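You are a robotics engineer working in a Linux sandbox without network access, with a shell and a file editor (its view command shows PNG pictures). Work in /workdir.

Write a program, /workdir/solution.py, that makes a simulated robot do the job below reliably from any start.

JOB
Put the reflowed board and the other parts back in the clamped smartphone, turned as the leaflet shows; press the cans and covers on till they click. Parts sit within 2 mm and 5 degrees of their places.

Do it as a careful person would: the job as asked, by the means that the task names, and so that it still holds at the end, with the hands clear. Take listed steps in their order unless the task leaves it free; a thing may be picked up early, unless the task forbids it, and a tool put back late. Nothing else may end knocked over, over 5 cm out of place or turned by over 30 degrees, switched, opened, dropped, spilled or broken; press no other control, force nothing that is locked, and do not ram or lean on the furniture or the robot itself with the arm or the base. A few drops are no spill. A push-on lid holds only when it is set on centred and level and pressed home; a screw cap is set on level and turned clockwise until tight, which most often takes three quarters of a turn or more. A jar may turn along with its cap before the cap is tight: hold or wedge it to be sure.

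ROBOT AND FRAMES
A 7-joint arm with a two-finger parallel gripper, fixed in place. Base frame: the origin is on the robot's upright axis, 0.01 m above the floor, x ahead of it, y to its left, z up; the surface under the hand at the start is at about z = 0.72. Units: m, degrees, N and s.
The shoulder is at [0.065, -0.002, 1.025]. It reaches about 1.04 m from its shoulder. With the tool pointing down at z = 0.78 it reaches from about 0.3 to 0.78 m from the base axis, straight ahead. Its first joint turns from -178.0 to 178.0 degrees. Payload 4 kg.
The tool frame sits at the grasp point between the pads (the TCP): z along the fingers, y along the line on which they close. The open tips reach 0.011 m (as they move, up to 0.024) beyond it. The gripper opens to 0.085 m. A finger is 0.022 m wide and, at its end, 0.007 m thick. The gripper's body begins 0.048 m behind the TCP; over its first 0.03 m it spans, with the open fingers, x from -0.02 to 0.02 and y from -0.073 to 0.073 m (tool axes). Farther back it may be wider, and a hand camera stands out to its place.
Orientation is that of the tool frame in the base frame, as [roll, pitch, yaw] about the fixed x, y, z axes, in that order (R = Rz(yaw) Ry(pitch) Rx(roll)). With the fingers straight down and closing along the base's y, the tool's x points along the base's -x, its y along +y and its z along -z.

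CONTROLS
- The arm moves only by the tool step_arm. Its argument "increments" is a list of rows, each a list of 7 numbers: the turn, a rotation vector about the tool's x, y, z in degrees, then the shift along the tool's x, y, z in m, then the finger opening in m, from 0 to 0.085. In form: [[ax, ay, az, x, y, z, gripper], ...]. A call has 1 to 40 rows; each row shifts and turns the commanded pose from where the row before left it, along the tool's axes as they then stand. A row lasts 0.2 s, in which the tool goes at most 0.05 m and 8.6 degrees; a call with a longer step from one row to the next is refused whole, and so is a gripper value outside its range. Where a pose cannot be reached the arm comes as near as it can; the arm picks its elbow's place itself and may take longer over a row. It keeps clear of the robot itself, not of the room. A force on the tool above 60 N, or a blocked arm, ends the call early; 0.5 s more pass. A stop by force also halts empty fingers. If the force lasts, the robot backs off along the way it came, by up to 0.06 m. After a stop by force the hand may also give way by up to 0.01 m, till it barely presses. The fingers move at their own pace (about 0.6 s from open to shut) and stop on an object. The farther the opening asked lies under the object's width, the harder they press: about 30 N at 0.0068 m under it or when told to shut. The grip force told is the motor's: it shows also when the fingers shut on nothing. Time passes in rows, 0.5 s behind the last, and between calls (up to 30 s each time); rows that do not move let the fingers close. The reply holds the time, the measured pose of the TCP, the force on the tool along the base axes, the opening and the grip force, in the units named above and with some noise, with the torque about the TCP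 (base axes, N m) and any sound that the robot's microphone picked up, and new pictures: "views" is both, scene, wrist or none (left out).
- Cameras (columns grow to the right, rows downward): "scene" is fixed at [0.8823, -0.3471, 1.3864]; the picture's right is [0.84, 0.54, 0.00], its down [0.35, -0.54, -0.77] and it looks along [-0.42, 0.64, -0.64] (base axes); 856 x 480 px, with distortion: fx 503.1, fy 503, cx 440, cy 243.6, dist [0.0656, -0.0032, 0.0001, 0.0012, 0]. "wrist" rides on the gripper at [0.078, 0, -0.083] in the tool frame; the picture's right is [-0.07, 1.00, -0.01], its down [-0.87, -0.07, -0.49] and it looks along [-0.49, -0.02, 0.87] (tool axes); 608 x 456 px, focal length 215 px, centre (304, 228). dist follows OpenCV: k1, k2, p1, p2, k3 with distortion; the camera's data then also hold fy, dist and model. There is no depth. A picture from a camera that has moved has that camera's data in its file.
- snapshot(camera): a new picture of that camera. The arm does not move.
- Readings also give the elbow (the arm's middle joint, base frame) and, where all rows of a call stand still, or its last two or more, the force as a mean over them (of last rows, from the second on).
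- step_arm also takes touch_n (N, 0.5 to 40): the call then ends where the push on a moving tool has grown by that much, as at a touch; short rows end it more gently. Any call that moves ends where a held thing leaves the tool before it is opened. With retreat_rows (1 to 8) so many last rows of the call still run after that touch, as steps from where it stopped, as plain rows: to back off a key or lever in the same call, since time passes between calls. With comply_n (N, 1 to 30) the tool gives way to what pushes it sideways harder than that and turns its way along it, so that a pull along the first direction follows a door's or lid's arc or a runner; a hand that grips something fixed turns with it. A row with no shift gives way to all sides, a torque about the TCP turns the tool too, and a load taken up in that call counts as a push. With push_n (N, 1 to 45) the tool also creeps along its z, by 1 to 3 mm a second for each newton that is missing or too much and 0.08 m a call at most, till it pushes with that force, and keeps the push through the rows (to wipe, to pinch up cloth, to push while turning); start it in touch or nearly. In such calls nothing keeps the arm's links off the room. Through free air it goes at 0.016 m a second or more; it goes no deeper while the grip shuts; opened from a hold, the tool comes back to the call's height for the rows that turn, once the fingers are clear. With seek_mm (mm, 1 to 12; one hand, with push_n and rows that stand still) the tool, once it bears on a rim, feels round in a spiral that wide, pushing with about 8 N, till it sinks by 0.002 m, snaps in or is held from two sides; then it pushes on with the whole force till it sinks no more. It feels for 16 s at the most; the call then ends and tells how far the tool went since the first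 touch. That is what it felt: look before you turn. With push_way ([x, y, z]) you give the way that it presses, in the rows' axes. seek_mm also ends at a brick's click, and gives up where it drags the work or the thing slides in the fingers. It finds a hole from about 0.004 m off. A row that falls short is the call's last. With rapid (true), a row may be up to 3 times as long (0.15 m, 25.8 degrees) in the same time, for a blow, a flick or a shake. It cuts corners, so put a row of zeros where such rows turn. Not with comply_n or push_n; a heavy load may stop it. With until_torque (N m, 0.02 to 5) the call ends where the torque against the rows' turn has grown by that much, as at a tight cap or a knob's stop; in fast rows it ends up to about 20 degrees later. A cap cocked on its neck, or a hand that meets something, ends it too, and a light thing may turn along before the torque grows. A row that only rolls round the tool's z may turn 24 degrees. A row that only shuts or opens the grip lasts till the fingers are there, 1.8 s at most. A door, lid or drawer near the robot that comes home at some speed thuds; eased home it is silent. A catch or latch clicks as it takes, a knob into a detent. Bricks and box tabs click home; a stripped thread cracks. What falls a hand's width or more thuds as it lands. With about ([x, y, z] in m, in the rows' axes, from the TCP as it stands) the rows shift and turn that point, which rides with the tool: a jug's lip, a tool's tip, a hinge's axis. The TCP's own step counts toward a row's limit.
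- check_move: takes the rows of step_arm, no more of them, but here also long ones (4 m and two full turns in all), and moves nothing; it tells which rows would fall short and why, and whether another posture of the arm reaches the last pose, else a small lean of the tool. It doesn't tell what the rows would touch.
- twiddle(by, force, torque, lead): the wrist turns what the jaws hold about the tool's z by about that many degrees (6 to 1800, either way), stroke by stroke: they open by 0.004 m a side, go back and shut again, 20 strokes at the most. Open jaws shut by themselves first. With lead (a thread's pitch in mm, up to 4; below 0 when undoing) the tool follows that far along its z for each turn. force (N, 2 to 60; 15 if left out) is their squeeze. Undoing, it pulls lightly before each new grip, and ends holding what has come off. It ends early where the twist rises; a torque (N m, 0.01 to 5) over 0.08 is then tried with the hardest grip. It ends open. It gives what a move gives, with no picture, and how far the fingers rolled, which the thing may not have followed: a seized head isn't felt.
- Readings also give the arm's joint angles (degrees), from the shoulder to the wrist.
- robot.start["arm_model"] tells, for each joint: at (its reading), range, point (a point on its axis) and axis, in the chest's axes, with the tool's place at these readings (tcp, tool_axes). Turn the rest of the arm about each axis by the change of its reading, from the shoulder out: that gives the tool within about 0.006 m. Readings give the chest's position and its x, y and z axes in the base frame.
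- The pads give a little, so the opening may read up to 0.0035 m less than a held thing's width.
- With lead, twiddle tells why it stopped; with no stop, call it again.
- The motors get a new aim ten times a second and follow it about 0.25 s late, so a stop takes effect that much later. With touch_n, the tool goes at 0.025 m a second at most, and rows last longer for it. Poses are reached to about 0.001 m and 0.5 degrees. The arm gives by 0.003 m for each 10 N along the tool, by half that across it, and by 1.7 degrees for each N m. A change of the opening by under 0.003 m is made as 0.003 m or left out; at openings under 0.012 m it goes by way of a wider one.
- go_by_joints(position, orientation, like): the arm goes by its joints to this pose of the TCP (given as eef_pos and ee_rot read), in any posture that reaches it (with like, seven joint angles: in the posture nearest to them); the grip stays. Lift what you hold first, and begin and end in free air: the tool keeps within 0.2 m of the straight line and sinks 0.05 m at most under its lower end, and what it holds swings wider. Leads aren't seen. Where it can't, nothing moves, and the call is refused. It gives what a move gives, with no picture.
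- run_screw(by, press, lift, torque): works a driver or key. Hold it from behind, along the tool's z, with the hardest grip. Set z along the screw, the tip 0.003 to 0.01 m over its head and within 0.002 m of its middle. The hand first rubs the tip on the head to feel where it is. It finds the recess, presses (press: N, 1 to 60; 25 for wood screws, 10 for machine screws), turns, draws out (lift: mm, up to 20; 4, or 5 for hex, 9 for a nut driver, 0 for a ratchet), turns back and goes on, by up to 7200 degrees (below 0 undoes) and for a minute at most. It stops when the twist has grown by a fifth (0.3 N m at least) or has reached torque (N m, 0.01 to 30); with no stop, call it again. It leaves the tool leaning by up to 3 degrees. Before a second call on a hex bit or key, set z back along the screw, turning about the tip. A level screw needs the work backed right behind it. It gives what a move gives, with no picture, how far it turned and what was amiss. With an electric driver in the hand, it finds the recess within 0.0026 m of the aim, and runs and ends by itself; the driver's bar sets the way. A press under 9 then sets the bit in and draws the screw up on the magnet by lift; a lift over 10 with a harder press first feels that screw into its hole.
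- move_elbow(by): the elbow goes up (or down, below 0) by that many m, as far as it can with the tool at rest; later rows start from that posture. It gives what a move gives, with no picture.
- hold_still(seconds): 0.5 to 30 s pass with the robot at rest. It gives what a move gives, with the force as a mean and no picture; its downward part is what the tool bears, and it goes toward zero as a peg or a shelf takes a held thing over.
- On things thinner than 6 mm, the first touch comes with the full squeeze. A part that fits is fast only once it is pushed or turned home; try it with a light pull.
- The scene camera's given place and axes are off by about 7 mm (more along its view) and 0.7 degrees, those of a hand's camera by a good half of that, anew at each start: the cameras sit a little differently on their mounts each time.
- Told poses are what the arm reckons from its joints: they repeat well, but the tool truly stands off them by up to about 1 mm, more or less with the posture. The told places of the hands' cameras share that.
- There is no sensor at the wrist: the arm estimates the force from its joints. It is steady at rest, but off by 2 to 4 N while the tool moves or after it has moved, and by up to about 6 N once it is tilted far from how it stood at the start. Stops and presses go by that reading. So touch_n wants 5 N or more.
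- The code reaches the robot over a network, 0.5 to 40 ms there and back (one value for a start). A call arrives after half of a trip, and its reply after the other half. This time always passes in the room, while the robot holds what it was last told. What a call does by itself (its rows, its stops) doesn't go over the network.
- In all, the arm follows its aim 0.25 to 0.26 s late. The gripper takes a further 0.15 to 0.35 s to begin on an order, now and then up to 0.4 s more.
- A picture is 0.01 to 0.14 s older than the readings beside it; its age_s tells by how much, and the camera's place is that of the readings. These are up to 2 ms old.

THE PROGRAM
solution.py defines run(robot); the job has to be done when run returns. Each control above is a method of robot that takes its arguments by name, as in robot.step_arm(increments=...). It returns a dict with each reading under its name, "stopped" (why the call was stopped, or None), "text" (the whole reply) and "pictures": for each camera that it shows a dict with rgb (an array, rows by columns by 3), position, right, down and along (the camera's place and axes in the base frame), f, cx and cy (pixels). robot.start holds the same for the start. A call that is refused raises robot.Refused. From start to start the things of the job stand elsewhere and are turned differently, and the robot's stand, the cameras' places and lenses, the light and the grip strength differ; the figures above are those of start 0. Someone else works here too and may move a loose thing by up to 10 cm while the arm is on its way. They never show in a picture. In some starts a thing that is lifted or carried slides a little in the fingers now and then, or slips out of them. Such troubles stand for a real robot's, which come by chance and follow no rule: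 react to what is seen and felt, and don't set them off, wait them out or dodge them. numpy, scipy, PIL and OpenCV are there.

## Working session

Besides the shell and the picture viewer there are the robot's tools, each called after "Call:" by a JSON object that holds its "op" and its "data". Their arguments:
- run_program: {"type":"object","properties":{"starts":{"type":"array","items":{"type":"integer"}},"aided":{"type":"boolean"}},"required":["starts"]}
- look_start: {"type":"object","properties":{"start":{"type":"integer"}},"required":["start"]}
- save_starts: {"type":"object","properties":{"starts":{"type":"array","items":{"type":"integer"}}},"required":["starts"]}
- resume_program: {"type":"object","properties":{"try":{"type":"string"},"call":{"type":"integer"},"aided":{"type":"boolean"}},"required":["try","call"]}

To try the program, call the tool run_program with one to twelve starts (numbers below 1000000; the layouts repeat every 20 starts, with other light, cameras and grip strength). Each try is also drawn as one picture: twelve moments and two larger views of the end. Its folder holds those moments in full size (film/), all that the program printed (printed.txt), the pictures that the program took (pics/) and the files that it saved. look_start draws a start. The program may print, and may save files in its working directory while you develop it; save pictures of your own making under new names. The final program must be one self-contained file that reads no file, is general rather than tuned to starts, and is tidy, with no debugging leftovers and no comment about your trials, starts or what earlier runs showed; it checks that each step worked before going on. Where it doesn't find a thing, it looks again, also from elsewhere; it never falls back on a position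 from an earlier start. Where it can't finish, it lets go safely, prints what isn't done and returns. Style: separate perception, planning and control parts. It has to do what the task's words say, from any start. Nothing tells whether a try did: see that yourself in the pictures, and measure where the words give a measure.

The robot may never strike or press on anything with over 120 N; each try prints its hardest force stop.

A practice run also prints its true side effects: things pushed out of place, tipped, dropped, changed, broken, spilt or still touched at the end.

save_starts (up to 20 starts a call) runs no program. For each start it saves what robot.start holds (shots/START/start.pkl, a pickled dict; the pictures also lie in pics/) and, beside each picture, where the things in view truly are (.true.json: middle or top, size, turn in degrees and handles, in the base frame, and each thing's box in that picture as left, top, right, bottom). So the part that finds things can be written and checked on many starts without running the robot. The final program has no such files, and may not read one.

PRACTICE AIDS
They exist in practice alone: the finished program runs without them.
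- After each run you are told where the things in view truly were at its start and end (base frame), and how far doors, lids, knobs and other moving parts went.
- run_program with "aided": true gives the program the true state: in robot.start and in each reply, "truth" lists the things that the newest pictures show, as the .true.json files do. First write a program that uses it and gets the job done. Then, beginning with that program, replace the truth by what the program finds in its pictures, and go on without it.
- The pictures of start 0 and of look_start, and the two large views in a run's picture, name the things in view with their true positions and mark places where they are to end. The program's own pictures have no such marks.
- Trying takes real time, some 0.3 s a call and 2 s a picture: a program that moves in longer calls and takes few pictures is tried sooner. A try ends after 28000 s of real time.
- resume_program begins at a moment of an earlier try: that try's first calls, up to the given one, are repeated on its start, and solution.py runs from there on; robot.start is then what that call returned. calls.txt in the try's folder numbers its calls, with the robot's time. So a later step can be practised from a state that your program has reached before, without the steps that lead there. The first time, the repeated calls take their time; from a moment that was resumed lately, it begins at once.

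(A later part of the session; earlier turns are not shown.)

```bash
cd /workdir && wc -l src/*.py && cat exp.sh
```

```text
   94 src/00_head.py
  124 src/10_shapes.py
  164 src/15_parts.py
   66 src/20_view.py
  121 src/22_search.py
  124 src/25_edges.py
  112 src/28_identify.py
  211 src/40_arm.py
  229 src/50_survey.py
  176 src/60_grasp.py
  313 src/70_job.py
 1734 total
#!/bin/bash
cd /workdir; cat src/0*.py dev/dbg.py src/[1-9]*.py "$@" > solution.py; python -m py_compile solution.py
```

```bash
cd /workdir && cat src/70_job.py
```

```text
# =============================================================================================
# Planning: the job
# =============================================================================================

ATTEMPTS = 8
SQUEEZE = 2.5        # how far under a part's width the fingers are told to close
SNAP_FORCE = 50.0    # more than any catch takes
TRAY_FORCE = 15.0


def looks_seated(part, offset):
    """Whether a part's pose relative to its seat is as good as the pictures can tell."""
    blur = 60 / part.pattern.radius
    return (norm(offset[:2, 3]) < 1.2 and offset[2, 3] < 3 and tilt_of(offset) < 2.5 + blur
            and abs(yaw_of(offset)) < max(3.5, blur * (part.kind == "pocket")))


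def hides(cover, part):
    """Whether a can or cover lies over the part's seat."""
    apart = abs(np.subtract(cover.seat, part.seat)) - np.add(cover.size, part.size) / 2
    return cover.kind in ("can", "cover", "back") and apart[:2].max() < -2


class Job:
    def __init__(self, robot):
        self.arm = Arm(robot)
        self.lookout = Lookout(self.arm)
        self.failed = []     # poses of the tool at which a grasp did not work
        self.origin = None   # the tool's pose where it took the part that it holds

    @property
    def phone(self):
        return self.lookout.phone

    def rise(self, height=TRAVEL_HEIGHT):
        T = raised(self.phone, self.arm.aim, self.arm.opening, height)
        if T[2, 3] > self.arm.aim[2, 3]:
            self.arm.line(T, pace=10)

    def close_on(self, grasp, probe):
        """Go down round a part, farther than planned by the probe unless the fingers touch, and grip and lift it.

        Return the part's pose in the tool's frame.
        """
        arm, T = self.arm, grasp.tool
        growth = (tip_length(grasp.opening) - tip_length(grasp.width)) * T[2, 2]
        arm.grip(grasp.opening)
        arm.line(shift(z=max(grasp.depth + 1, raised(self.phone, T, grasp.opening, STAND + 3)[2, 3] - T[2, 3])) @ T, pace=10)
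        if arm.creep(shift(z=-(probe and probe + growth)) @ T, pace=2.5):
            arm.rest(growth)
            log('touched', arm.tool[2, 3] - T[2, 3], arm.force)  #DBG
        self.failed.append(T)
        if grasp.depth - (arm.tool[2, 3] - T[2, 3]) < -LEAST_DEPTH * T[2, 2] - probe / 2:
            raise Trouble("something is in the way of the fingers")
        held = inv(arm.tool) @ grasp.body.pose
        held[1, 3] = inv(grasp.hold)[1, 3]   # the fingers centre it
        arm.ease_shut(grasp.width - SQUEEZE)
        log('gripped', inv(T) @ arm.tool, arm.gap - grasp.width, arm.squeeze)  #DBG
        if not arm.holds(grasp.width):
            raise Trouble("the fingers did not get hold of it")
        self.failed.pop()
        self.origin, arm.lost_at = arm.aim, None
        arm.line(shift(z=6) @ arm.aim, pace=3)
        return held

    def take(self, part, grasp):
        """Pick a part up from above; return its pose in the tool's frame."""
        log('grasp', grasp.hold[:3, 3], round(bearing(grasp.hold[:3, 0])), 'lean', 180 - tilt_of(grasp.hold), 'depth', grasp.depth, 'cost', grasp.cost)  #DBG
        grasp.body = self.lookout.measure(part, grasp.body, raised(self.phone, grasp.tool, 85, TRAVEL_HEIGHT + 3))
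        self.arm.swing(raised(self.phone, grasp.tool, grasp.opening, 10))
        held = self.close_on(grasp, 0 if self.lookout.on_stand(part) else 2.5)
        self.rise(TRAVEL_HEIGHT + np.ptp(corners(part, grasp.body)[:, 2]))
        return held

    def check_hold(self, part, grasp):
        if not self.arm.holds(grasp.width):
            spot = apply(self.arm.tool if self.arm.lost_at is None else self.arm.lost_at, inv(grasp.hold)[:3, 3])
            self.lookout.places[part], self.origin = grasp.body.moved(pose(spot)), None
            raise Trouble("it slipped out of the fingers")

    def carry(self, part, grasp, held, target):
        """Bring the held part over a pose; return its pose in the tool's frame as it is seen there."""
        self.check_hold(part, grasp)
        fault(self, part, grasp, target)  #DBG
        self.arm.swing(raised(self.phone, target @ grasp.hold, grasp.width))
        self.check_hold(part, grasp)
        return self.lookout.measure_held(part, held)

    def let_go(self, release=RELEASE):
        """Open just enough to release, and wider once the fingers are clear."""
        arm, width = self.arm, self.arm.gap
        arm.grip(width + release)
        log('opened', self.arm.gap - width, self.arm.squeeze, self.arm.force)  #DBG
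        if arm.gap < width + 1.5:
            arm.grip(width + 2 * release)
        self.origin = None
        arm.line(pose(arm.tool[:3, 3] + 6 * Z, arm.aim[:3, :3]), pace=3)
        self.withdraw()

    def withdraw(self):
        """Bring the hand up, upright and open."""
        arm = self.arm
        if tilt_of(arm.aim) < 160:
            self.rise(SLANT_HEIGHT)
            arm.swing(arm.kinematics.leaned(hand_down(arm.tool[:3, 3], bearing(arm.aim[:3, 1]) + 90)))
        self.rise()
        arm.grip(85)

    def put_down(self, T, release=RELEASE):
        """Let the held part go at this pose of the tool, or where it touches something before."""
        arm = self.arm
        arm.swing(shift(z=arm.aim[2, 3] - T[2, 3]) @ T)
        if arm.aim[2, 3] > T[2, 3] + 15:
            arm.line(shift(z=10) @ T, pace=10)
        if arm.creep(T, pace=2.5):
            log('touched', arm.tool[2, 3] - T[2, 3], arm.force)  #DBG
            arm.rest()
        log('release', inv(self.phone.pose)[:3, :3] @ (arm.tool - T)[:3, 3], arm.squeeze)  #DBG
        self.let_go(release)

    def set_on_seat(self, part, grasp, held):
        """Lower the part as far as the fingers can go, and let it settle on its seat."""
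        held = self.carry(part, grasp, held, part.seat_in(self.phone))
        seat = part.seat_in(self.phone)
        T = seat @ grasp.hold
        T = pose(seat[:3, 3] - (T @ held)[:3, 3]) @ T
        T = misplace(self, part, T)  #DBG
        self.put_down(shift(z=release_height(part, T, grasp.width, self.phone)) @ T)
        self.lookout.places[part] = grasp.body.moved(seat)

    def rescue(self, part, body):
        """Bring a part that lies flat or upset to a stand: a thin one to its own, so that it overhangs."""
        arm, stands = self.arm, self.lookout.stands
        stand = stands.get(part) if body.upright and part.thin else next(iter(stands.values()), None)
        choices = pinches(part, body, stand, self.phone, self.lookout.obstacles(part), arm.kinematics) if stand else []
        grasp = choose(choices, self.phone, arm.kinematics, self.failed, SLANT_HEIGHT)
        if grasp is None:
            return False
        log('pinch', 180 - tilt_of(grasp.tool), arm.kinematics.twist(grasp.tool), 'to', 180 - tilt_of(grasp.goal), arm.kinematics.twist(grasp.goal), 'tilt', tilt_of(body.pose), tilt_of(grasp.goal @ inv(grasp.hold)), 'depth', grasp.depth)  #DBG
        self.rise(SLANT_HEIGHT)
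        arm.swing(raised(self.phone, grasp.tool, height=SLANT_HEIGHT))
        held = self.close_on(grasp, 3.0)
        self.rise(SLANT_HEIGHT)
        arm.swing(raised(self.phone, grasp.goal, height=SLANT_HEIGHT))
        self.check_hold(part, grasp)
        end = grasp.goal @ inv(grasp.hold)
        self.put_down(pose((end - grasp.goal @ held)[:3, 3]) @ grasp.goal, 2 * RELEASE)
        self.lookout.places[part] = body.moved(end)
        return True

    def touch(self, body):
        """Lay the shut fingers lightly on a body; return how much higher than expected they find it."""
        arm = self.arm
        T = pressing_pose(body, self.phone, arm.kinematics, bearing(arm.aim[:3, 0]))
        arm.swing(raised(self.phone, T))
        arm.grip(0)
        arm.line(shift(z=4.5) @ T, pace=5)
        arm.creep(shift(z=-6) @ T)
        return arm.tool[2, 3] - T[2, 3]

    def drag(self, part, goal, stir=0.0):
        """Slide a part under the fingertips to a pose, and there round a circle as wide as the stir."""
        arm, body = self.arm, self.lookout.places[part]
        height = self.touch(body)
        start = pose(arm.tool[:3, 3] - 1.5 * Z, arm.aim[:3, :3])
        turned = pose(np.append(goal[:2, 3], 0), rot(Z * (yaw_of(goal) - yaw_of(body.pose))))
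        end = turned @ shift(*-body.foot[:2]) @ start
        log('drag', height, inv(start) @ end)  #DBG
        arm.line(end, pace=3)
        for angle in range(0, 361, 60) if stir else ():
            arm.line(pose(rot(Z * angle) @ X * stir) @ end)
        self.lookout.places[part] = body.moved(goal)
        self.withdraw()

    def bring_out(self, part, body):
        """Slide a part that the fingers cannot get round toward the robot, or where it has more room."""
        obstacles = [other for other in self.lookout.obstacles(part) if other.points[:, 2].max() > body.foot[2]]
        inward = self.arm.kinematics.outward(body.foot) + 180

        def crowding(angle):
            way = rot(Z * (inward + angle)) @ X
            return abs(angle) / 90 + sum(max(0.0, overlap(corners(part, body, 1) + step * way, obstacles)) for step in range(5, 45, 5))

        self.drag(part, pose(25 * rot(Z * (inward + min(range(-180, 180, 30), key=crowding))) @ X) @ body.pose)

    def settle(self, part):
        """See and feel whether a part lies on its seat, and nudge it until it does."""
        for _ in range(4):
            offset = self.lookout.inspect(part)
            seat = self.lookout.places[part].moved(self.lookout.places[part].pose @ inv(offset))
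            if looks_seated(part, offset):
                if part.kind != "pocket":
                    return
                height = self.touch(seat)
                log('felt', height)  #DBG
                self.withdraw()
                if abs(height) < 0.8:
                    return
            self.drag(part, seat.pose, stir=1.5 * (part.kind == "pocket"))
        raise Trouble("it does not settle on its seat")

    def press(self, part):
        """Press a can or cover on until it clicks."""
        clicks = self.arm.clicks
        height = self.touch(self.lookout.places[part].moved(part.seat_in(self.phone)))
        self.arm.push(-Z, SNAP_FORCE)
        log('press', self.arm.clicks > clicks, height, self.arm.force)  #DBG
        self.withdraw()
        if self.arm.clicks <= clicks:
            raise Trouble("it did not click on")

    def slide_in(self, part, grasp, held):
        """Feed the tray into its slot as far as the fingers allow, and push it home with their side."""
        arm, scale = self.arm, self.phone.scale
        mouth = scale * part.size[0]
        held = self.carry(part, grasp, held, self.phone.pose @ shift(-10, -18))   # it shows best against the black battery
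        seat = part.seat_in(self.phone)
        home = levelled(seat @ inv(held))
        home = pose(apply(seat, -X * mouth / 2) - apply(home @ held, -X * mouth / 2)) @ home

        def out(x, y=0.0, z=0.0):
            return pose(seat[:3, :3] @ (x, y, z)) @ home

        arm.swing(raised(self.phone, out(mouth + 3), grasp.width))
        for y, z in ((0, 0.7), (0, -0.3), (0, 1.7), (1, 0.7), (-1, 0.7), (0, -1.3), (0, 2.7)):
            arm.line(out(mouth + 3, y, z), pace=5)
            blocked = arm.creep(out(mouth - 6, y, z))
            log('feed', y, z, blocked, inv(seat) @ arm.tool @ held, arm.force @ seat[:3, :3])  #DBG
            self.check_hold(part, grasp)
            if not blocked:
                break
        else:
            arm.line(out(mouth + 3), pace=5)
            raise Trouble("it does not go into its slot")
        blocked = arm.creep(out(6, y, z), pace=3)
        log('fed', blocked, inv(seat) @ arm.tool @ held, arm.force @ seat[:3, :3])  #DBG
        arm.grip(grasp.width + 2 * RELEASE)
        self.origin, self.lookout.places[part] = None, grasp.body.moved(seat)
        arm.line(pose(9 * seat[:3, 0]) @ arm.aim, pace=5)
        arm.grip(0)
        arm.push(-seat[:3, 0], TRAY_FORCE)
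        proud = (inv(seat) @ arm.tool)[0, 3] - FINGER_WIDTH / 2 - scale * (CAP_X + 0.9)
        log('pushed', proud, arm.force @ seat[:3, :3])  #DBG
        arm.line(pose(arm.tool[:3, 3] + 6 * seat[:3, 0], arm.aim[:3, :3]), pace=5)
        self.withdraw()
        if not -1.9 < proud < 0.7:
            raise Trouble("it is not flush in its slot")

    def attempt(self, part, first):
        """Take a part one step from wherever it lies toward being fitted; return whether it now is."""
        arm, lookout = self.arm, self.lookout
        log('=====', part.name, time.process_time())  #DBG
        body = lookout.find(part, first)
        offset = part.off_seat(body, self.phone)
        if norm(offset[:3, 3]) > 5 or norm(rotvec(offset)) > 20 or part.kind == "tray":
            choices = grasps(part, body, lookout.on_stand(part), self.phone, lookout.obstacles(part), arm.kinematics)
            grasp = choose(choices, self.phone, arm.kinematics, self.failed)
            if grasp is None:
                if part.kind == "back" or not self.rescue(part, body):
                    self.bring_out(part, body)
                return False
            held = self.take(part, grasp)
            if part.kind == "tray":
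                self.slide_in(part, grasp, held)
                return True
            self.set_on_seat(part, grasp, held)
        self.settle(part)
        if part.kind != "pocket":
            self.press(part)
            lookout.inspect(part)  #DBG
        return True

    def recover(self):
        """Put back what is still in the fingers, and get the hand clear."""
        if self.origin is not None and self.arm.squeeze > 4:
            self.rise(TRAVEL_HEIGHT if tilt_of(self.origin) > 160 else SLANT_HEIGHT)
            self.put_down(self.origin)
        elif self.arm.opening < 85:
            self.let_go()

    def install(self, part):
        """Fit a part; return None, or why that did not work."""
        reason = "the fingers cannot get at it"
        for count in range(ATTEMPTS):
            try:
                if self.attempt(part, count == 0):
                    return self.lookout.note_fitted(part)
            except Trouble as trouble:
                reason = str(trouble)
                log('TROUBLE', trouble)  #DBG
                self.recover()
                if isinstance(trouble, Hopeless):
                    break
        return reason

    def run(self):
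        undone = dict.fromkeys(PARTS, "the work ended early")
        try:
            self.lookout.measure_phone()
            self.lookout.survey()
            for index, part in enumerate(PARTS):
                missing = [other.name for other in PARTS[:index] if undone[other] and hides(part, other)]
                undone[part] = f"the {missing[0]} is missing under it" if missing else self.install(part)
        except Trouble as trouble:
            print(f"Stopped, because {trouble}.")
        for part, reason in undone.items():
            if reason:
                print(f"Not done: the {part.name} is not fitted, because {reason}.")
        self.arm.line(shift(z=60) @ self.arm.aim)


def run(robot):
    Job(robot).run()
```

```bash
cd /workdir && cat src/60_grasp.py src/50_survey.py
```

```text
# =============================================================================================
# Planning: how to hold a part
# =============================================================================================

BEVEL = 2.5          # the pads begin this far above the fingertips
LEAST_DEPTH = 2.8    # of the fingertips under the top of what they are to hold
UNDERCUT = {"pocket": 1.0, "can": 6.0, "cover": 4.0, "tray": 6.0, "back": -0.5}    # of the fingertips under a part's foot
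REST_HEIGHT = {"pocket": 2.4, "can": 1.5, "cover": 1.3, "tray": 0.0, "back": 1.0}  # where it is let go at the lowest
SLANT_HEIGHT = 60.0  # over the phone, where the hand changes its slant
APPROACH, RELEASE = 12.0, 3.0                                                      # how far the fingers open round it


@dataclass
class Grasp:
    body: Body          # the part, in that one of its like turns to which the hold refers
    hold: np.ndarray    # the tool's pose in the part's frame
    width: float
    depth: float
    cost: float
    goal: np.ndarray = None   # about where the tool is to let go

    @property
    def opening(self):
        """The gap with which the fingers go down round the part."""
        return max(min(self.width + APPROACH, 70), self.width + APPROACH / 2)

    @property
    def tool(self):
        return self.body.pose @ self.hold


def fingertips(tool, gap, travel=0.0, margin=0.6):
    """Points on the undersides of the bevelled fingertips, swept as they open by the travel."""
    knots = np.array([0, 2.4, 5, 7]) + (-margin, -margin, margin + travel / 2, margin + travel / 2)
    x, y, side = map(np.ravel, np.meshgrid(np.linspace(-1, 1, 17) * (FINGER_WIDTH / 2 + margin),
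                                           np.linspace(knots[0], knots[-1], 14), (-1, 1)))
    return apply(tool, np.column_stack([x, side * (gap / 2 + y), tip_length(gap) - np.interp(y, knots, (2.5, 0, 0, 2))]))


def overlap(points, bodies):
    """How far the points have to rise to lie above the bodies."""
    near = [body for body in bodies if norm((body.pose[:3, 3] - points.mean(0))[:2]) < 80 + np.ptp(points, axis=0).max()]
    return float(np.max(from_above(near, points)[0] - points[:, 2])) if near else -np.inf


def release_height(part, tool, width, phone):
    """How far above this pose of the tool the fingers can let go without touching the phone."""
    return max(overlap(fingertips(tool, width, RELEASE), [phone]) + 0.5, REST_HEIGHT[part.kind])


def holds(part, body, leans):
    """The ways to take a part by two opposite sides, with the hand leaning about the line of the grip."""
    size = body.scale * np.array(part.size)
    for quarter, lean in itertools.product(range(4), leans):
        length, width, top = size[quarter % 2], size[1 - quarter % 2], size[2]
        offsets, depth = np.array([0, -0.5, 0.5, -1, 1]) * (45 if part.kind == "back" else 7), top + UNDERCUT[part.kind]
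        if part.kind == "pocket" and part.thin:   # the pads reach under a bare board, and must miss its stand
            offsets, depth = np.array([-1, 1] * bool(width > length)) * (FINGER_WIDTH / 2 + 1.5 + 0.1 * length), top + 3.8
        if part.kind == "tray":
            width, top = body.scale * CAP_WIDTH, body.scale * CAP_TOP
            offsets = [] if quarter % 2 else [(body.scale * CAP_X + 6.5) * (1 - quarter)]
        for offset in offsets if width < 78 else []:
            middle = np.clip(offset, *np.multiply((-1, 1), max(0, length - FINGER_WIDTH) / 2))
            hold = (hand_down(Z * (top - depth), 90 * quarter) @ shift(x=middle) @ turn(y=lean)
                    @ shift(x=offset - middle, z=-tip_length(width)))
            yield Grasp(body, hold, width, depth, 0.8 * abs(offset / offsets[-1]) + 0.15 * abs(lean) + 0.02 * width)


def grasps(part, body, on_stand, phone, obstacles, kinematics):
    """The upright holds that leave room for the hand both where the part lies and at its seat."""
    if tilt_of(body.pose) > (20 if part.kind == "back" else 8) or part.thin and not on_stand:
        return
    body = body if part.kind == "back" else body.moved(levelled(body.pose))
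    far = min(kinematics.slack(raised(phone, hand_down(b.foot, 0))) - margin for b, margin in ((body, 30), (phone, 70))) < 0
    ground = -np.inf if on_stand else 0.0
    for grasp in holds(part, body, range(-15, 16, 3) if far else [0]):
        there = part.seat_in(phone) @ grasp.hold
        drop = release_height(part, there, grasp.width, phone)
        for T in part.like_poses(body.pose):
            here = T @ grasp.hold
            tips = fingertips(here, grasp.width, grasp.opening - grasp.width)
            loss = max(0.0, overlap(tips, obstacles) + 0.2, ground - apply(inv(T), tips)[:, 2].min())
            twists = np.array([kinematics.twist(here), kinematics.twist(there)]) / 300
            if grasp.depth - loss > LEAST_DEPTH and not intrusion(phone, here).any():
                yield Grasp(body.moved(T), shift(z=loss) @ grasp.hold, grasp.width, grasp.depth - loss,
                            grasp.cost + drop + 3 * loss + twists @ twists + np.ptp(twists) ** 2, there)


def underside(tool, gap):
    """Points on that side of the hand which comes lowest when it slants with the camera up."""
    back, share, side = map(np.ravel, np.meshgrid(np.linspace(0, 130, 53), np.linspace(0, 1, 10), (-1, 1)))
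    inner, outer = np.where(back < 70, gap / 2 - APPROACH / 2, 0), np.interp(back, (0, 33, 70), (gap / 2 + 7, gap / 2 + 13, 73))
    return apply(tool, np.column_stack([-np.interp(back, (32, 33, 99, 100), (FINGER_WIDTH / 2, 20, 20, 40)),
                                        side * (inner + share * (outer - inner)), tip_length(gap) - back]))


def slanting(point, heading, slant, gap):
    """The tool's pose with the fingers slanting down toward the heading and their lower corners at the point."""
    return hand_down(point, heading) @ turn(y=slant) @ shift(x=FINGER_WIDTH / 2, z=-tip_length(gap))


def laid_down(grasp, slant, stand, phone, kinematics):
    """The tool's pose that sets a pinched part on a stand, rolled as far toward upright as the fingers allow."""
    def bring(heading, slant):
        T = slanting(stand.foot, heading, slant, grasp.width)
        return T, grasp.body.moved(T @ inv(grasp.hold))

    while slant > -37 and not grasp.body.upright:
        T, body = bring(0, slant - 1)
        if fingertips(T, grasp.width)[:, 2].min() < body.points[:, 2].min() - 2 and slant < 0 or tilt_of(body.pose) < 10:
            break
        slant -= 1
    choices = []
    for heading in range(0, 360, 5):
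        T, body = bring(heading, slant)
        topple = rot(Z * heading) @ X * 0.35 * np.ptp(body.points[:, 2]) * (not body.upright)
        T = pose(np.append((stand.foot - topple - body.foot)[:2], stand.points[:, 2].max() - body.points[:, 2].min())) @ T
        skew = abs(wrap(yaw_of(body.pose) - yaw_of(stand.pose), 180)) * grasp.body.upright
        if kinematics.slack(raised(phone, T, height=SLANT_HEIGHT)) > 5 and not intrusion(phone, T).any():
            choices.append((skew + 0.1 * abs(kinematics.twist(T)), heading, T))
    return next((T for *_, T in sorted(choices) if kinematics.reaches(T, raised(phone, T, height=SLANT_HEIGHT))), None)


def pinches(part, body, stand, phone, obstacles, kinematics):
    """The ways to bring a fallen part to a stand. The corners of slanting pads reach lower than upright ones."""
    sides = levelled(body.pose)[:3, :3]
    yaw = bearing(sides[:, np.argmin(abs(sides[2]).round())])
    block = Body([box((0, 0), part.size[:2], (0, part.size[2]), "unknown")], body.pose, body.scale).points
    for heading, slant in itertools.product(yaw + np.arange(0, 360, 90), (68, 55, 40, 25)):
        length, width, _ = np.ptp(block @ rot(Z * heading), axis=0)
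        ahead = BEVEL - (length / 2 - 2) * (part.thin and not body.upright)
        T = slanting(body.foot + rot(Z * heading) @ X * ahead, heading, slant, width)
        grasp = Grasp(body, inv(body.pose) @ T, width, block[:, 2].max() - body.foot[2], 0.0)
        loss = max(0.0, overlap(underside(T, grasp.opening), obstacles))
        bite = grasp.depth - loss - BEVEL * np.cos(np.radians(slant))
        if bite > 0.1 and width < 72 and not intrusion(phone, T).any():
            grasp.hold, grasp.depth = inv(body.pose) @ shift(z=loss) @ T, grasp.depth - loss
            grasp.goal = laid_down(grasp, slant, stand, phone, kinematics)
            if grasp.goal is not None:
                end = grasp.goal @ inv(grasp.hold)
                skew = abs(wrap(yaw_of(end) - yaw_of(stand.pose), 180)) * (part.thin and body.upright)
                grasp.cost = ((tilt_of(end) + skew) / 10 - 3 * min(bite, 0.8) + slant / 50 + loss / 2
                              + (kinematics.twist(T) / 150) ** 2)
                yield grasp


def choose(choices, phone, kinematics, failed, height=TRAVEL_HEIGHT):
    """The best of the grasps that the arm reaches, if possible away from the tool's poses that have failed."""
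    def cost(grasp):
        return grasp.cost + 5 * sum(norm(T[:3, 3] - grasp.tool[:3, 3]) < 15 and abs(T[:3, 1] @ grasp.tool[:3, 1]) > 0.8
                                    for T in failed)

    for grasp in sorted(choices, key=cost):
        if kinematics.reaches(grasp.tool, *(raised(phone, T, height=height) for T in (grasp.tool, grasp.goal))):
            return grasp
    return None


def pressing_pose(body, phone, kinematics, heading):
    """The tool's pose with its shut fingers on a body, clear of the phone and turned little from a heading."""
    choices, middle = [], np.append(body.foot[:2], body.points[:, 2].max())
    for quarter, x, y in itertools.product(range(4), (0, -7, 7), (0, -3.5, 3.5)):
        T = hand_down(middle, yaw_of(phone.pose) + 90 * quarter) @ shift(x, y)
        lift = raised(phone, T) @ inv(T)
        T = inv(lift) @ kinematics.leaned(lift @ T, 8) @ shift(z=-tip_length(0))
        sink = overlap(fingertips(T, 0, margin=0), [body])
        if np.isfinite(sink) and not intrusion(phone, T).any():
            T = shift(z=sink) @ T
            crowding = max(overlap(fingertips(T, 0), [phone]), -1.0)
            choices.append((crowding + 0.05 * np.hypot(x, y) + abs(wrap(bearing(T[:3, 0]) - heading)) / 1500, len(choices), T))
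    for *_, T in sorted(choices):
        if kinematics.reaches(raised(phone, T)):
            return T
    raise Hopeless("the arm does not reach it")


# =============================================================================================
# Planning: where to look
# =============================================================================================

WORK_AREA = (450.0, 0.0, 760.0), 650.0   # middle and half width of where the arm could reach a phone
FREE_SPACE = (-485, -900), (485, 225)    # in the phone's frame: over the bench and short of the leaflet
HAND_OUTLINE = (100, 25, -90), (100, -25, -90), (0, 75, -60), (0, -75, -60), (-50, 0, -150), (0, 0, -360)
TRAVEL_HEIGHT = 15.0                     # of the fingertips over the phone


def intrusion(phone, tool):
    """How far, and which way, the hand sticks out of the free space."""
    points = apply(inv(phone.pose) @ tool, HAND_OUTLINE)[:, :2]
    beyond = points - np.clip(points, *FREE_SPACE)
    return phone.pose[:3, :2] @ (beyond.max(0, initial=0) + beyond.min(0, initial=0))


def raised(phone, tool, gap=0.0, height=TRAVEL_HEIGHT):
    """The tool's pose moved up or down until the fingertips are that high over the phone."""
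    return shift(z=phone.pose[2, 3] + height + tip_length(gap) - tool[2, 3]) @ tool


def stand_under(part, body):
    """A hull of the stand that a part hides."""
    return replace(body, prisms=[box((0, 0), np.add(part.size[:2], 2), (MAT - STAND, part.hollow), "unknown")])


class Lookout:
    """Takes the hand's camera round to find the phone and the parts."""

    def __init__(self, arm):
        self.arm = arm
        self.mount, self.gain = np.eye(4), None
        self.phone = None   # grows by the parts that are fitted
        self.places = {}    # the body of each loose part, where it was last seen
        self.stands = {}    # the stand on which each part was first seen
        self.handled = set()  # the parts that the fingers have been at

    def look(self):
        picture = self.arm.photograph("wrist")
        if self.gain is None:
            self.gain = white_balance(picture)
        keep(self)  #DBG
        return View(picture, self.mount, [fingers(self.arm.tool, self.arm.gap)], self.gain)

    def look_from(self, tool):
        """Look from this pose, or from as near to it as the room and the arm's reach allow."""
        if self.phone:
            tool = pose(-intrusion(self.phone, tool)) @ tool
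        self.arm.swing(self.arm.kinematics.leaned(tool))
        return self.look()

    def look_down(self, point, height, swivel=0.0, ahead=35.0):
        """Look from above with the fingertips that high over a point, and the point that far toward the camera."""
        heading = self.arm.kinematics.outward(point) + swivel
        return self.look_from(hand_down(point + Z * (height + tip_length(0)), heading) @ shift(x=-ahead))

    def look_near(self, point, height=10.0, ahead=35.0):
        """Look down on a place of the bench, with the fingers out of the way."""
        self.arm.grip(85)
        return self.look_down(np.append(point[:2], self.phone.pose[2, 3]), height, 0, ahead)

    def spot_phone(self, pattern):
        """Roughly where the phone is: by the fixed camera, or else by the hand's from several places."""
        picture = self.arm.robot.start["pictures"]["scene"]
        for azimuth in (0, 35, -35, 70, -70, None):
            found = sight(View(picture, gain=white_balance(picture)), pattern, *WORK_AREA, (0.95, 1.05), 1)[0]
            if found.score > 0.17:
                return found.pose
            if azimuth is not None:
                self.look_down(rot(Z * azimuth) @ (550, 0, WORK_AREA[0][2]), 200)
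                picture = self.arm.reply["pictures"]["wrist"]
        raise Trouble("the phone is nowhere to be seen")

    def measure_phone(self):
        """Find the phone's pose and size, and with them how the camera truly sits on the hand."""
        pattern = Pattern(chassis() + clamps(), 1)
        phone, views, bodies = Body(chassis(), self.spot_phone(pattern)), [], []
        for height, swivel, ahead in ((140, 0, 35), (90, 70, 75), (30, 140, 20), (20, 80, 0), (25, 0, 60), (20, -80, 80),
                                      (25, -140, 30), (100, -90, -10)):
            view = self.look_down(phone.pose[:3, 3], height, swivel, ahead)
            fits = []
            for scale in (phone.scale,) if len(views) > 2 else phone.scale * np.arange(0.88, 1.13, 0.04):
                T = sight(view, pattern, phone.pose[:3, 3], 45, [scale], 1)[0].pose
                fits.append(align([view], Body(phone.prisms, T, scale), (1.5, 1.5, 3, 0.5, 0.5, 1.5)))
            fit = align([view], max(fits, key=lambda fit: fit.support).body, (2, 2, 4, 1, 1, 1), search=False)
            log('phone view', swivel, fit.support, fit.count, fit.body.scale)  #DBG
            if fit.support > 0.5:
                views.append(view)
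                bodies.append(fit.body)
                phone, self.mount = calibrate(views, bodies)
        if len(views) < 5:
            raise Trouble("the phone could not be measured")

        spot = phone.to_base((8.5, 34, -POCKET_DEPTH))
        T = hand_down(spot + Z * tip_length(14), yaw_of(phone.pose) + 90)
        self.arm.grip(14)
        self.arm.swing(shift(z=40) @ T)
        self.arm.line(shift(z=15) @ T)
        if not self.arm.creep(shift(z=-15) @ T):
            raise Trouble("the phone could not be felt")
        error = Z * (self.arm.tool[2, 3] - T[2, 3])
        log('touch', error[2], self.arm.force, self.arm.gap)  #DBG
        self.arm.line(shift(z=40) @ T)
        self.mount = pose(error @ views[0].told[:3, :3]) @ self.mount
        self.phone = phone.moved(pose(error) @ phone.pose)
        PHONE[:] = [self.phone]; log('phone', self.phone.pose, self.phone.scale, 'mount', self.mount, 'gain', self.gain)  #DBG

    def survey(self):
        """Look over the bench on both sides of the phone and note where the parts seem to be."""
        stations = (-150, 50), (-280, 50), (-280, -120), (-150, -120), (180, -130), (330, -140), (340, 20), (180, 40)
        views = [self.look_near(apply(self.phone.pose, (x, y, 0)), 65, 25) for x, y in stations]
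        self.places = identify(views, self.phone)
        self.stands = {part: stand_under(part, body) for part, body in self.places.items() if part.kind != "back"}
        log('survey misses', [p.name for p in PARTS if p not in self.places])  #DBG

    def on_stand(self, part):
        """Whether the part lies on its own stand, which it overhangs."""
        body = self.places[part]
        return (tilt_of(body.pose) < 10 and abs(body.foot[2] - part.height_on(STAND, self.phone)) < 3
                and norm(body.foot - self.stands.get(part, body).foot) < 10)

    def obstacles(self, part):
        """What is known to stand round a part; the phone and its fixture come first."""
        return [self.phone, replace(self.phone, prisms=fixture()),
                *(stand for other, stand in self.stands.items() if other is not part or not self.on_stand(part)),
                *(body for other, body in self.places.items() if other is not part)]

    def recognise(self, part, guess):
        """Look closely at a guessed place; return the part's fit if it is there."""
        view = self.look_near(guess.foot, max(8, part.pattern.radius - 45), min(70, 90 - 0.7 * part.pattern.radius))
        fit = best_fit(part, sight(view, part.pattern, guess.foot, 15, [guess.scale], 2), guess.scale)
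        log('recognise', part.name, fit and fit.info, fit and off_truth(part, fit.body))  #DBG
        return fit

    def search(self, part, station, patterns):
        """Look at a place from two sides; return the part's fit if it seems to lie on anything near there."""
        height = max(10, 1.5 * (part.pattern.radius - 25))
        views = [self.look_near(station, height, ahead) for ahead in (15, 70)]
        taken = [body for other, body in self.places.items() if other is not part]
        sightings = scan(views[1], part, patterns, self.phone, (BENCH, MAT, STAND, 1), taken)
        for sighting in sightings:
            foot = Body(part.prisms[:1], sighting.pose, self.phone.scale).foot
            buried = any(norm((foot - stand.foot)[:2]) < 4 and foot[2] < stand.foot[2] - 4 for stand in self.stands.values())
            sighting.score *= (not buried) / (1 + (norm((foot - station)[:2]) / (80 + height)) ** 2)
        fit = best_fit(part, sightings, self.phone.scale, views[:1], self.obstacles(part)[:2])
        log('search', fit and fit.info, fit and off_truth(part, fit.body))  #DBG
        return fit

    def find(self, part, undisturbed):
        """Look for a part where it was last known to be, and then ever farther from there until a fit convinces."""
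        origin = self.places.get(part, self.phone).foot
        best = undisturbed and part in self.places and self.recognise(part, self.places[part])
        grid = [apply(self.phone.pose, (x, y, 0)) for x in range(-385, 386, 110) for y in (-160, -50, 60)]
        for count, station in enumerate([origin] + sorted(grid, key=lambda point: norm(point - origin))):
            if best and best.quality > (0.3 if norm((best.body.foot - origin)[:2]) < 15 else 0.6 - 0.01 * count):
                break
            patterns = part.patterns if norm(station - origin) < 150 else [part.pattern]
            fit = self.search(part, station, patterns)
            if fit and norm((fit.body.foot - station)[:2]) > 25:
                fit = self.search(part, fit.body.foot, patterns)
            best = max(filter(None, (best, fit)), key=lambda fit: fit.quality, default=None)
        if not best:
            raise Hopeless("it is nowhere to be seen")
        self.places[part] = best.body
        return best.body

    def measure(self, part, body, tool):
        """A loose part's pose from two looks, the second of them from this pose of the tool."""
        views = [self.look_from(tool @ shift(x=-60)), self.look_from(tool)]
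        tilt, yaw = 2.5 if part.kind == "back" else 0.3, 30 / part.pattern.radius
        body = align(views[:1], body, (0.8, 0.8, 1, tilt, tilt, yaw)).body
        fit = align(views, body, (0.4, 0.4, 2, tilt, tilt, yaw / 2))
        log('measure', fit.support, fit.count, off_truth(part, fit.body), 'level', (fit.body.pose[2, 3] - self.phone.pose[2, 3]) / body.scale + part.hollow)  #DBG
        error = fit.body.pose[2, 3] - part.height_on(STAND, self.phone)
        if abs(error) < 2.5 and part.kind != "back":   # a stand is level, and its height is better known than seen
            T = levelled(shift(z=-0.8 * error) @ fit.body.pose)
            fit = align(views[:1], body.moved(T), (0.5, 0.5, 0, 0, 0, yaw / 2), search=False)
        if fit.support < 0.42:
            raise Trouble("it is no longer where it was")
        self.places[part] = fit.body
        if self.on_stand(part) and part not in self.handled and part.kind != "back":
            self.stands[part] = stand_under(part, fit.body)
        self.handled.add(part)
        return fit.body

    def measure_held(self, part, held):
        """Look at the part in the fingers and the phone below; return the part's pose in the tool's frame."""
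        view, tool = self.look(), self.arm.tool
        spread = np.abs(np.array([(0.3, 0.25, 2.0), (0.4, 0.6, 2.0 if part.kind == "tray" else 0.5)]) @ held[:3, :3]).ravel()
        fit = align([view], Body(part.prisms, tool @ held, self.phone.scale), spread, [self.phone])
        log('held', fit.support, fit.count, (inv(tool) @ fit.body.pose)[:3, 3] - held[:3, 3], rotvec(inv(tool) @ fit.body.pose @ inv(held)))  #DBG
        self.refit_phone([view], fit.body)
        return inv(tool) @ fit.body.pose if fit.support > 0.5 else held

    def refit_phone(self, views, other):
        """The arm's own errors differ with its posture, so the phone is measured anew beside each part."""
        fit = align(views, self.phone, (0.3, 0.3, 0, 0, 0, 0.1), [other], search=False)
        log('  phone', fit.support, fit.count, inv(self.phone.pose) @ fit.body.pose)  #DBG
        if fit.support > 0.5 and fit.count > 100:
            self.phone = fit.body

    def inspect(self, part):
        """Look at a part that lies on its seat; return its pose relative to the seat."""
        T = raised(self.phone, hand_down(part.seat_in(self.phone)[:3, 3], bearing(self.arm.aim[:3, 0])))
        views = [self.look_from(T), self.look_from(T @ shift(x=-60))]
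        body = self.places[part]
        self.refit_phone(views, body)
        angle = 60 / part.pattern.radius
        body = align(views[1:], body, (1.2, 1.2, 0.5, 0.3, 0.3, angle), [self.phone]).body
        fit = align(views, body, (0.3, 0.3, 1, angle / 2, angle / 2, angle / 3), [self.phone])
        colour = max(resemblance(view, fit.body, [self.phone])[0] for view in views)
        distinct = fit.support * fit.count > 25   # black on black shows little
        offset = part.off_seat(fit.body if distinct else body, self.phone)
        log('inspect', fit.support, fit.count, colour, offset, 'true', true_seat(part))  #DBG
        if colour < 0.25 or fit.support < 0.55 and (colour < 0.5 or fit.count > 60):
            raise Trouble("it is not to be seen on its seat")
        if distinct and part.patterns[1:] and not any(shows_mark(view, fit.body) for view in views):
            raise Trouble("it has turned over")
        self.places[part] = body.moved(part.seat_in(self.phone) @ offset)
        return offset

    def note_fitted(self, part):
        """From now on the part belongs to the phone."""
        local = inv(self.phone.pose) @ self.places.pop(part).pose
        local = pose((*local[:2, 3] / self.phone.scale, part.seat[2]), rot(Z * yaw_of(local)))
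        self.phone = replace(self.phone, prisms=self.phone.prisms + [prism.moved(local) for prism in part.prisms])
```

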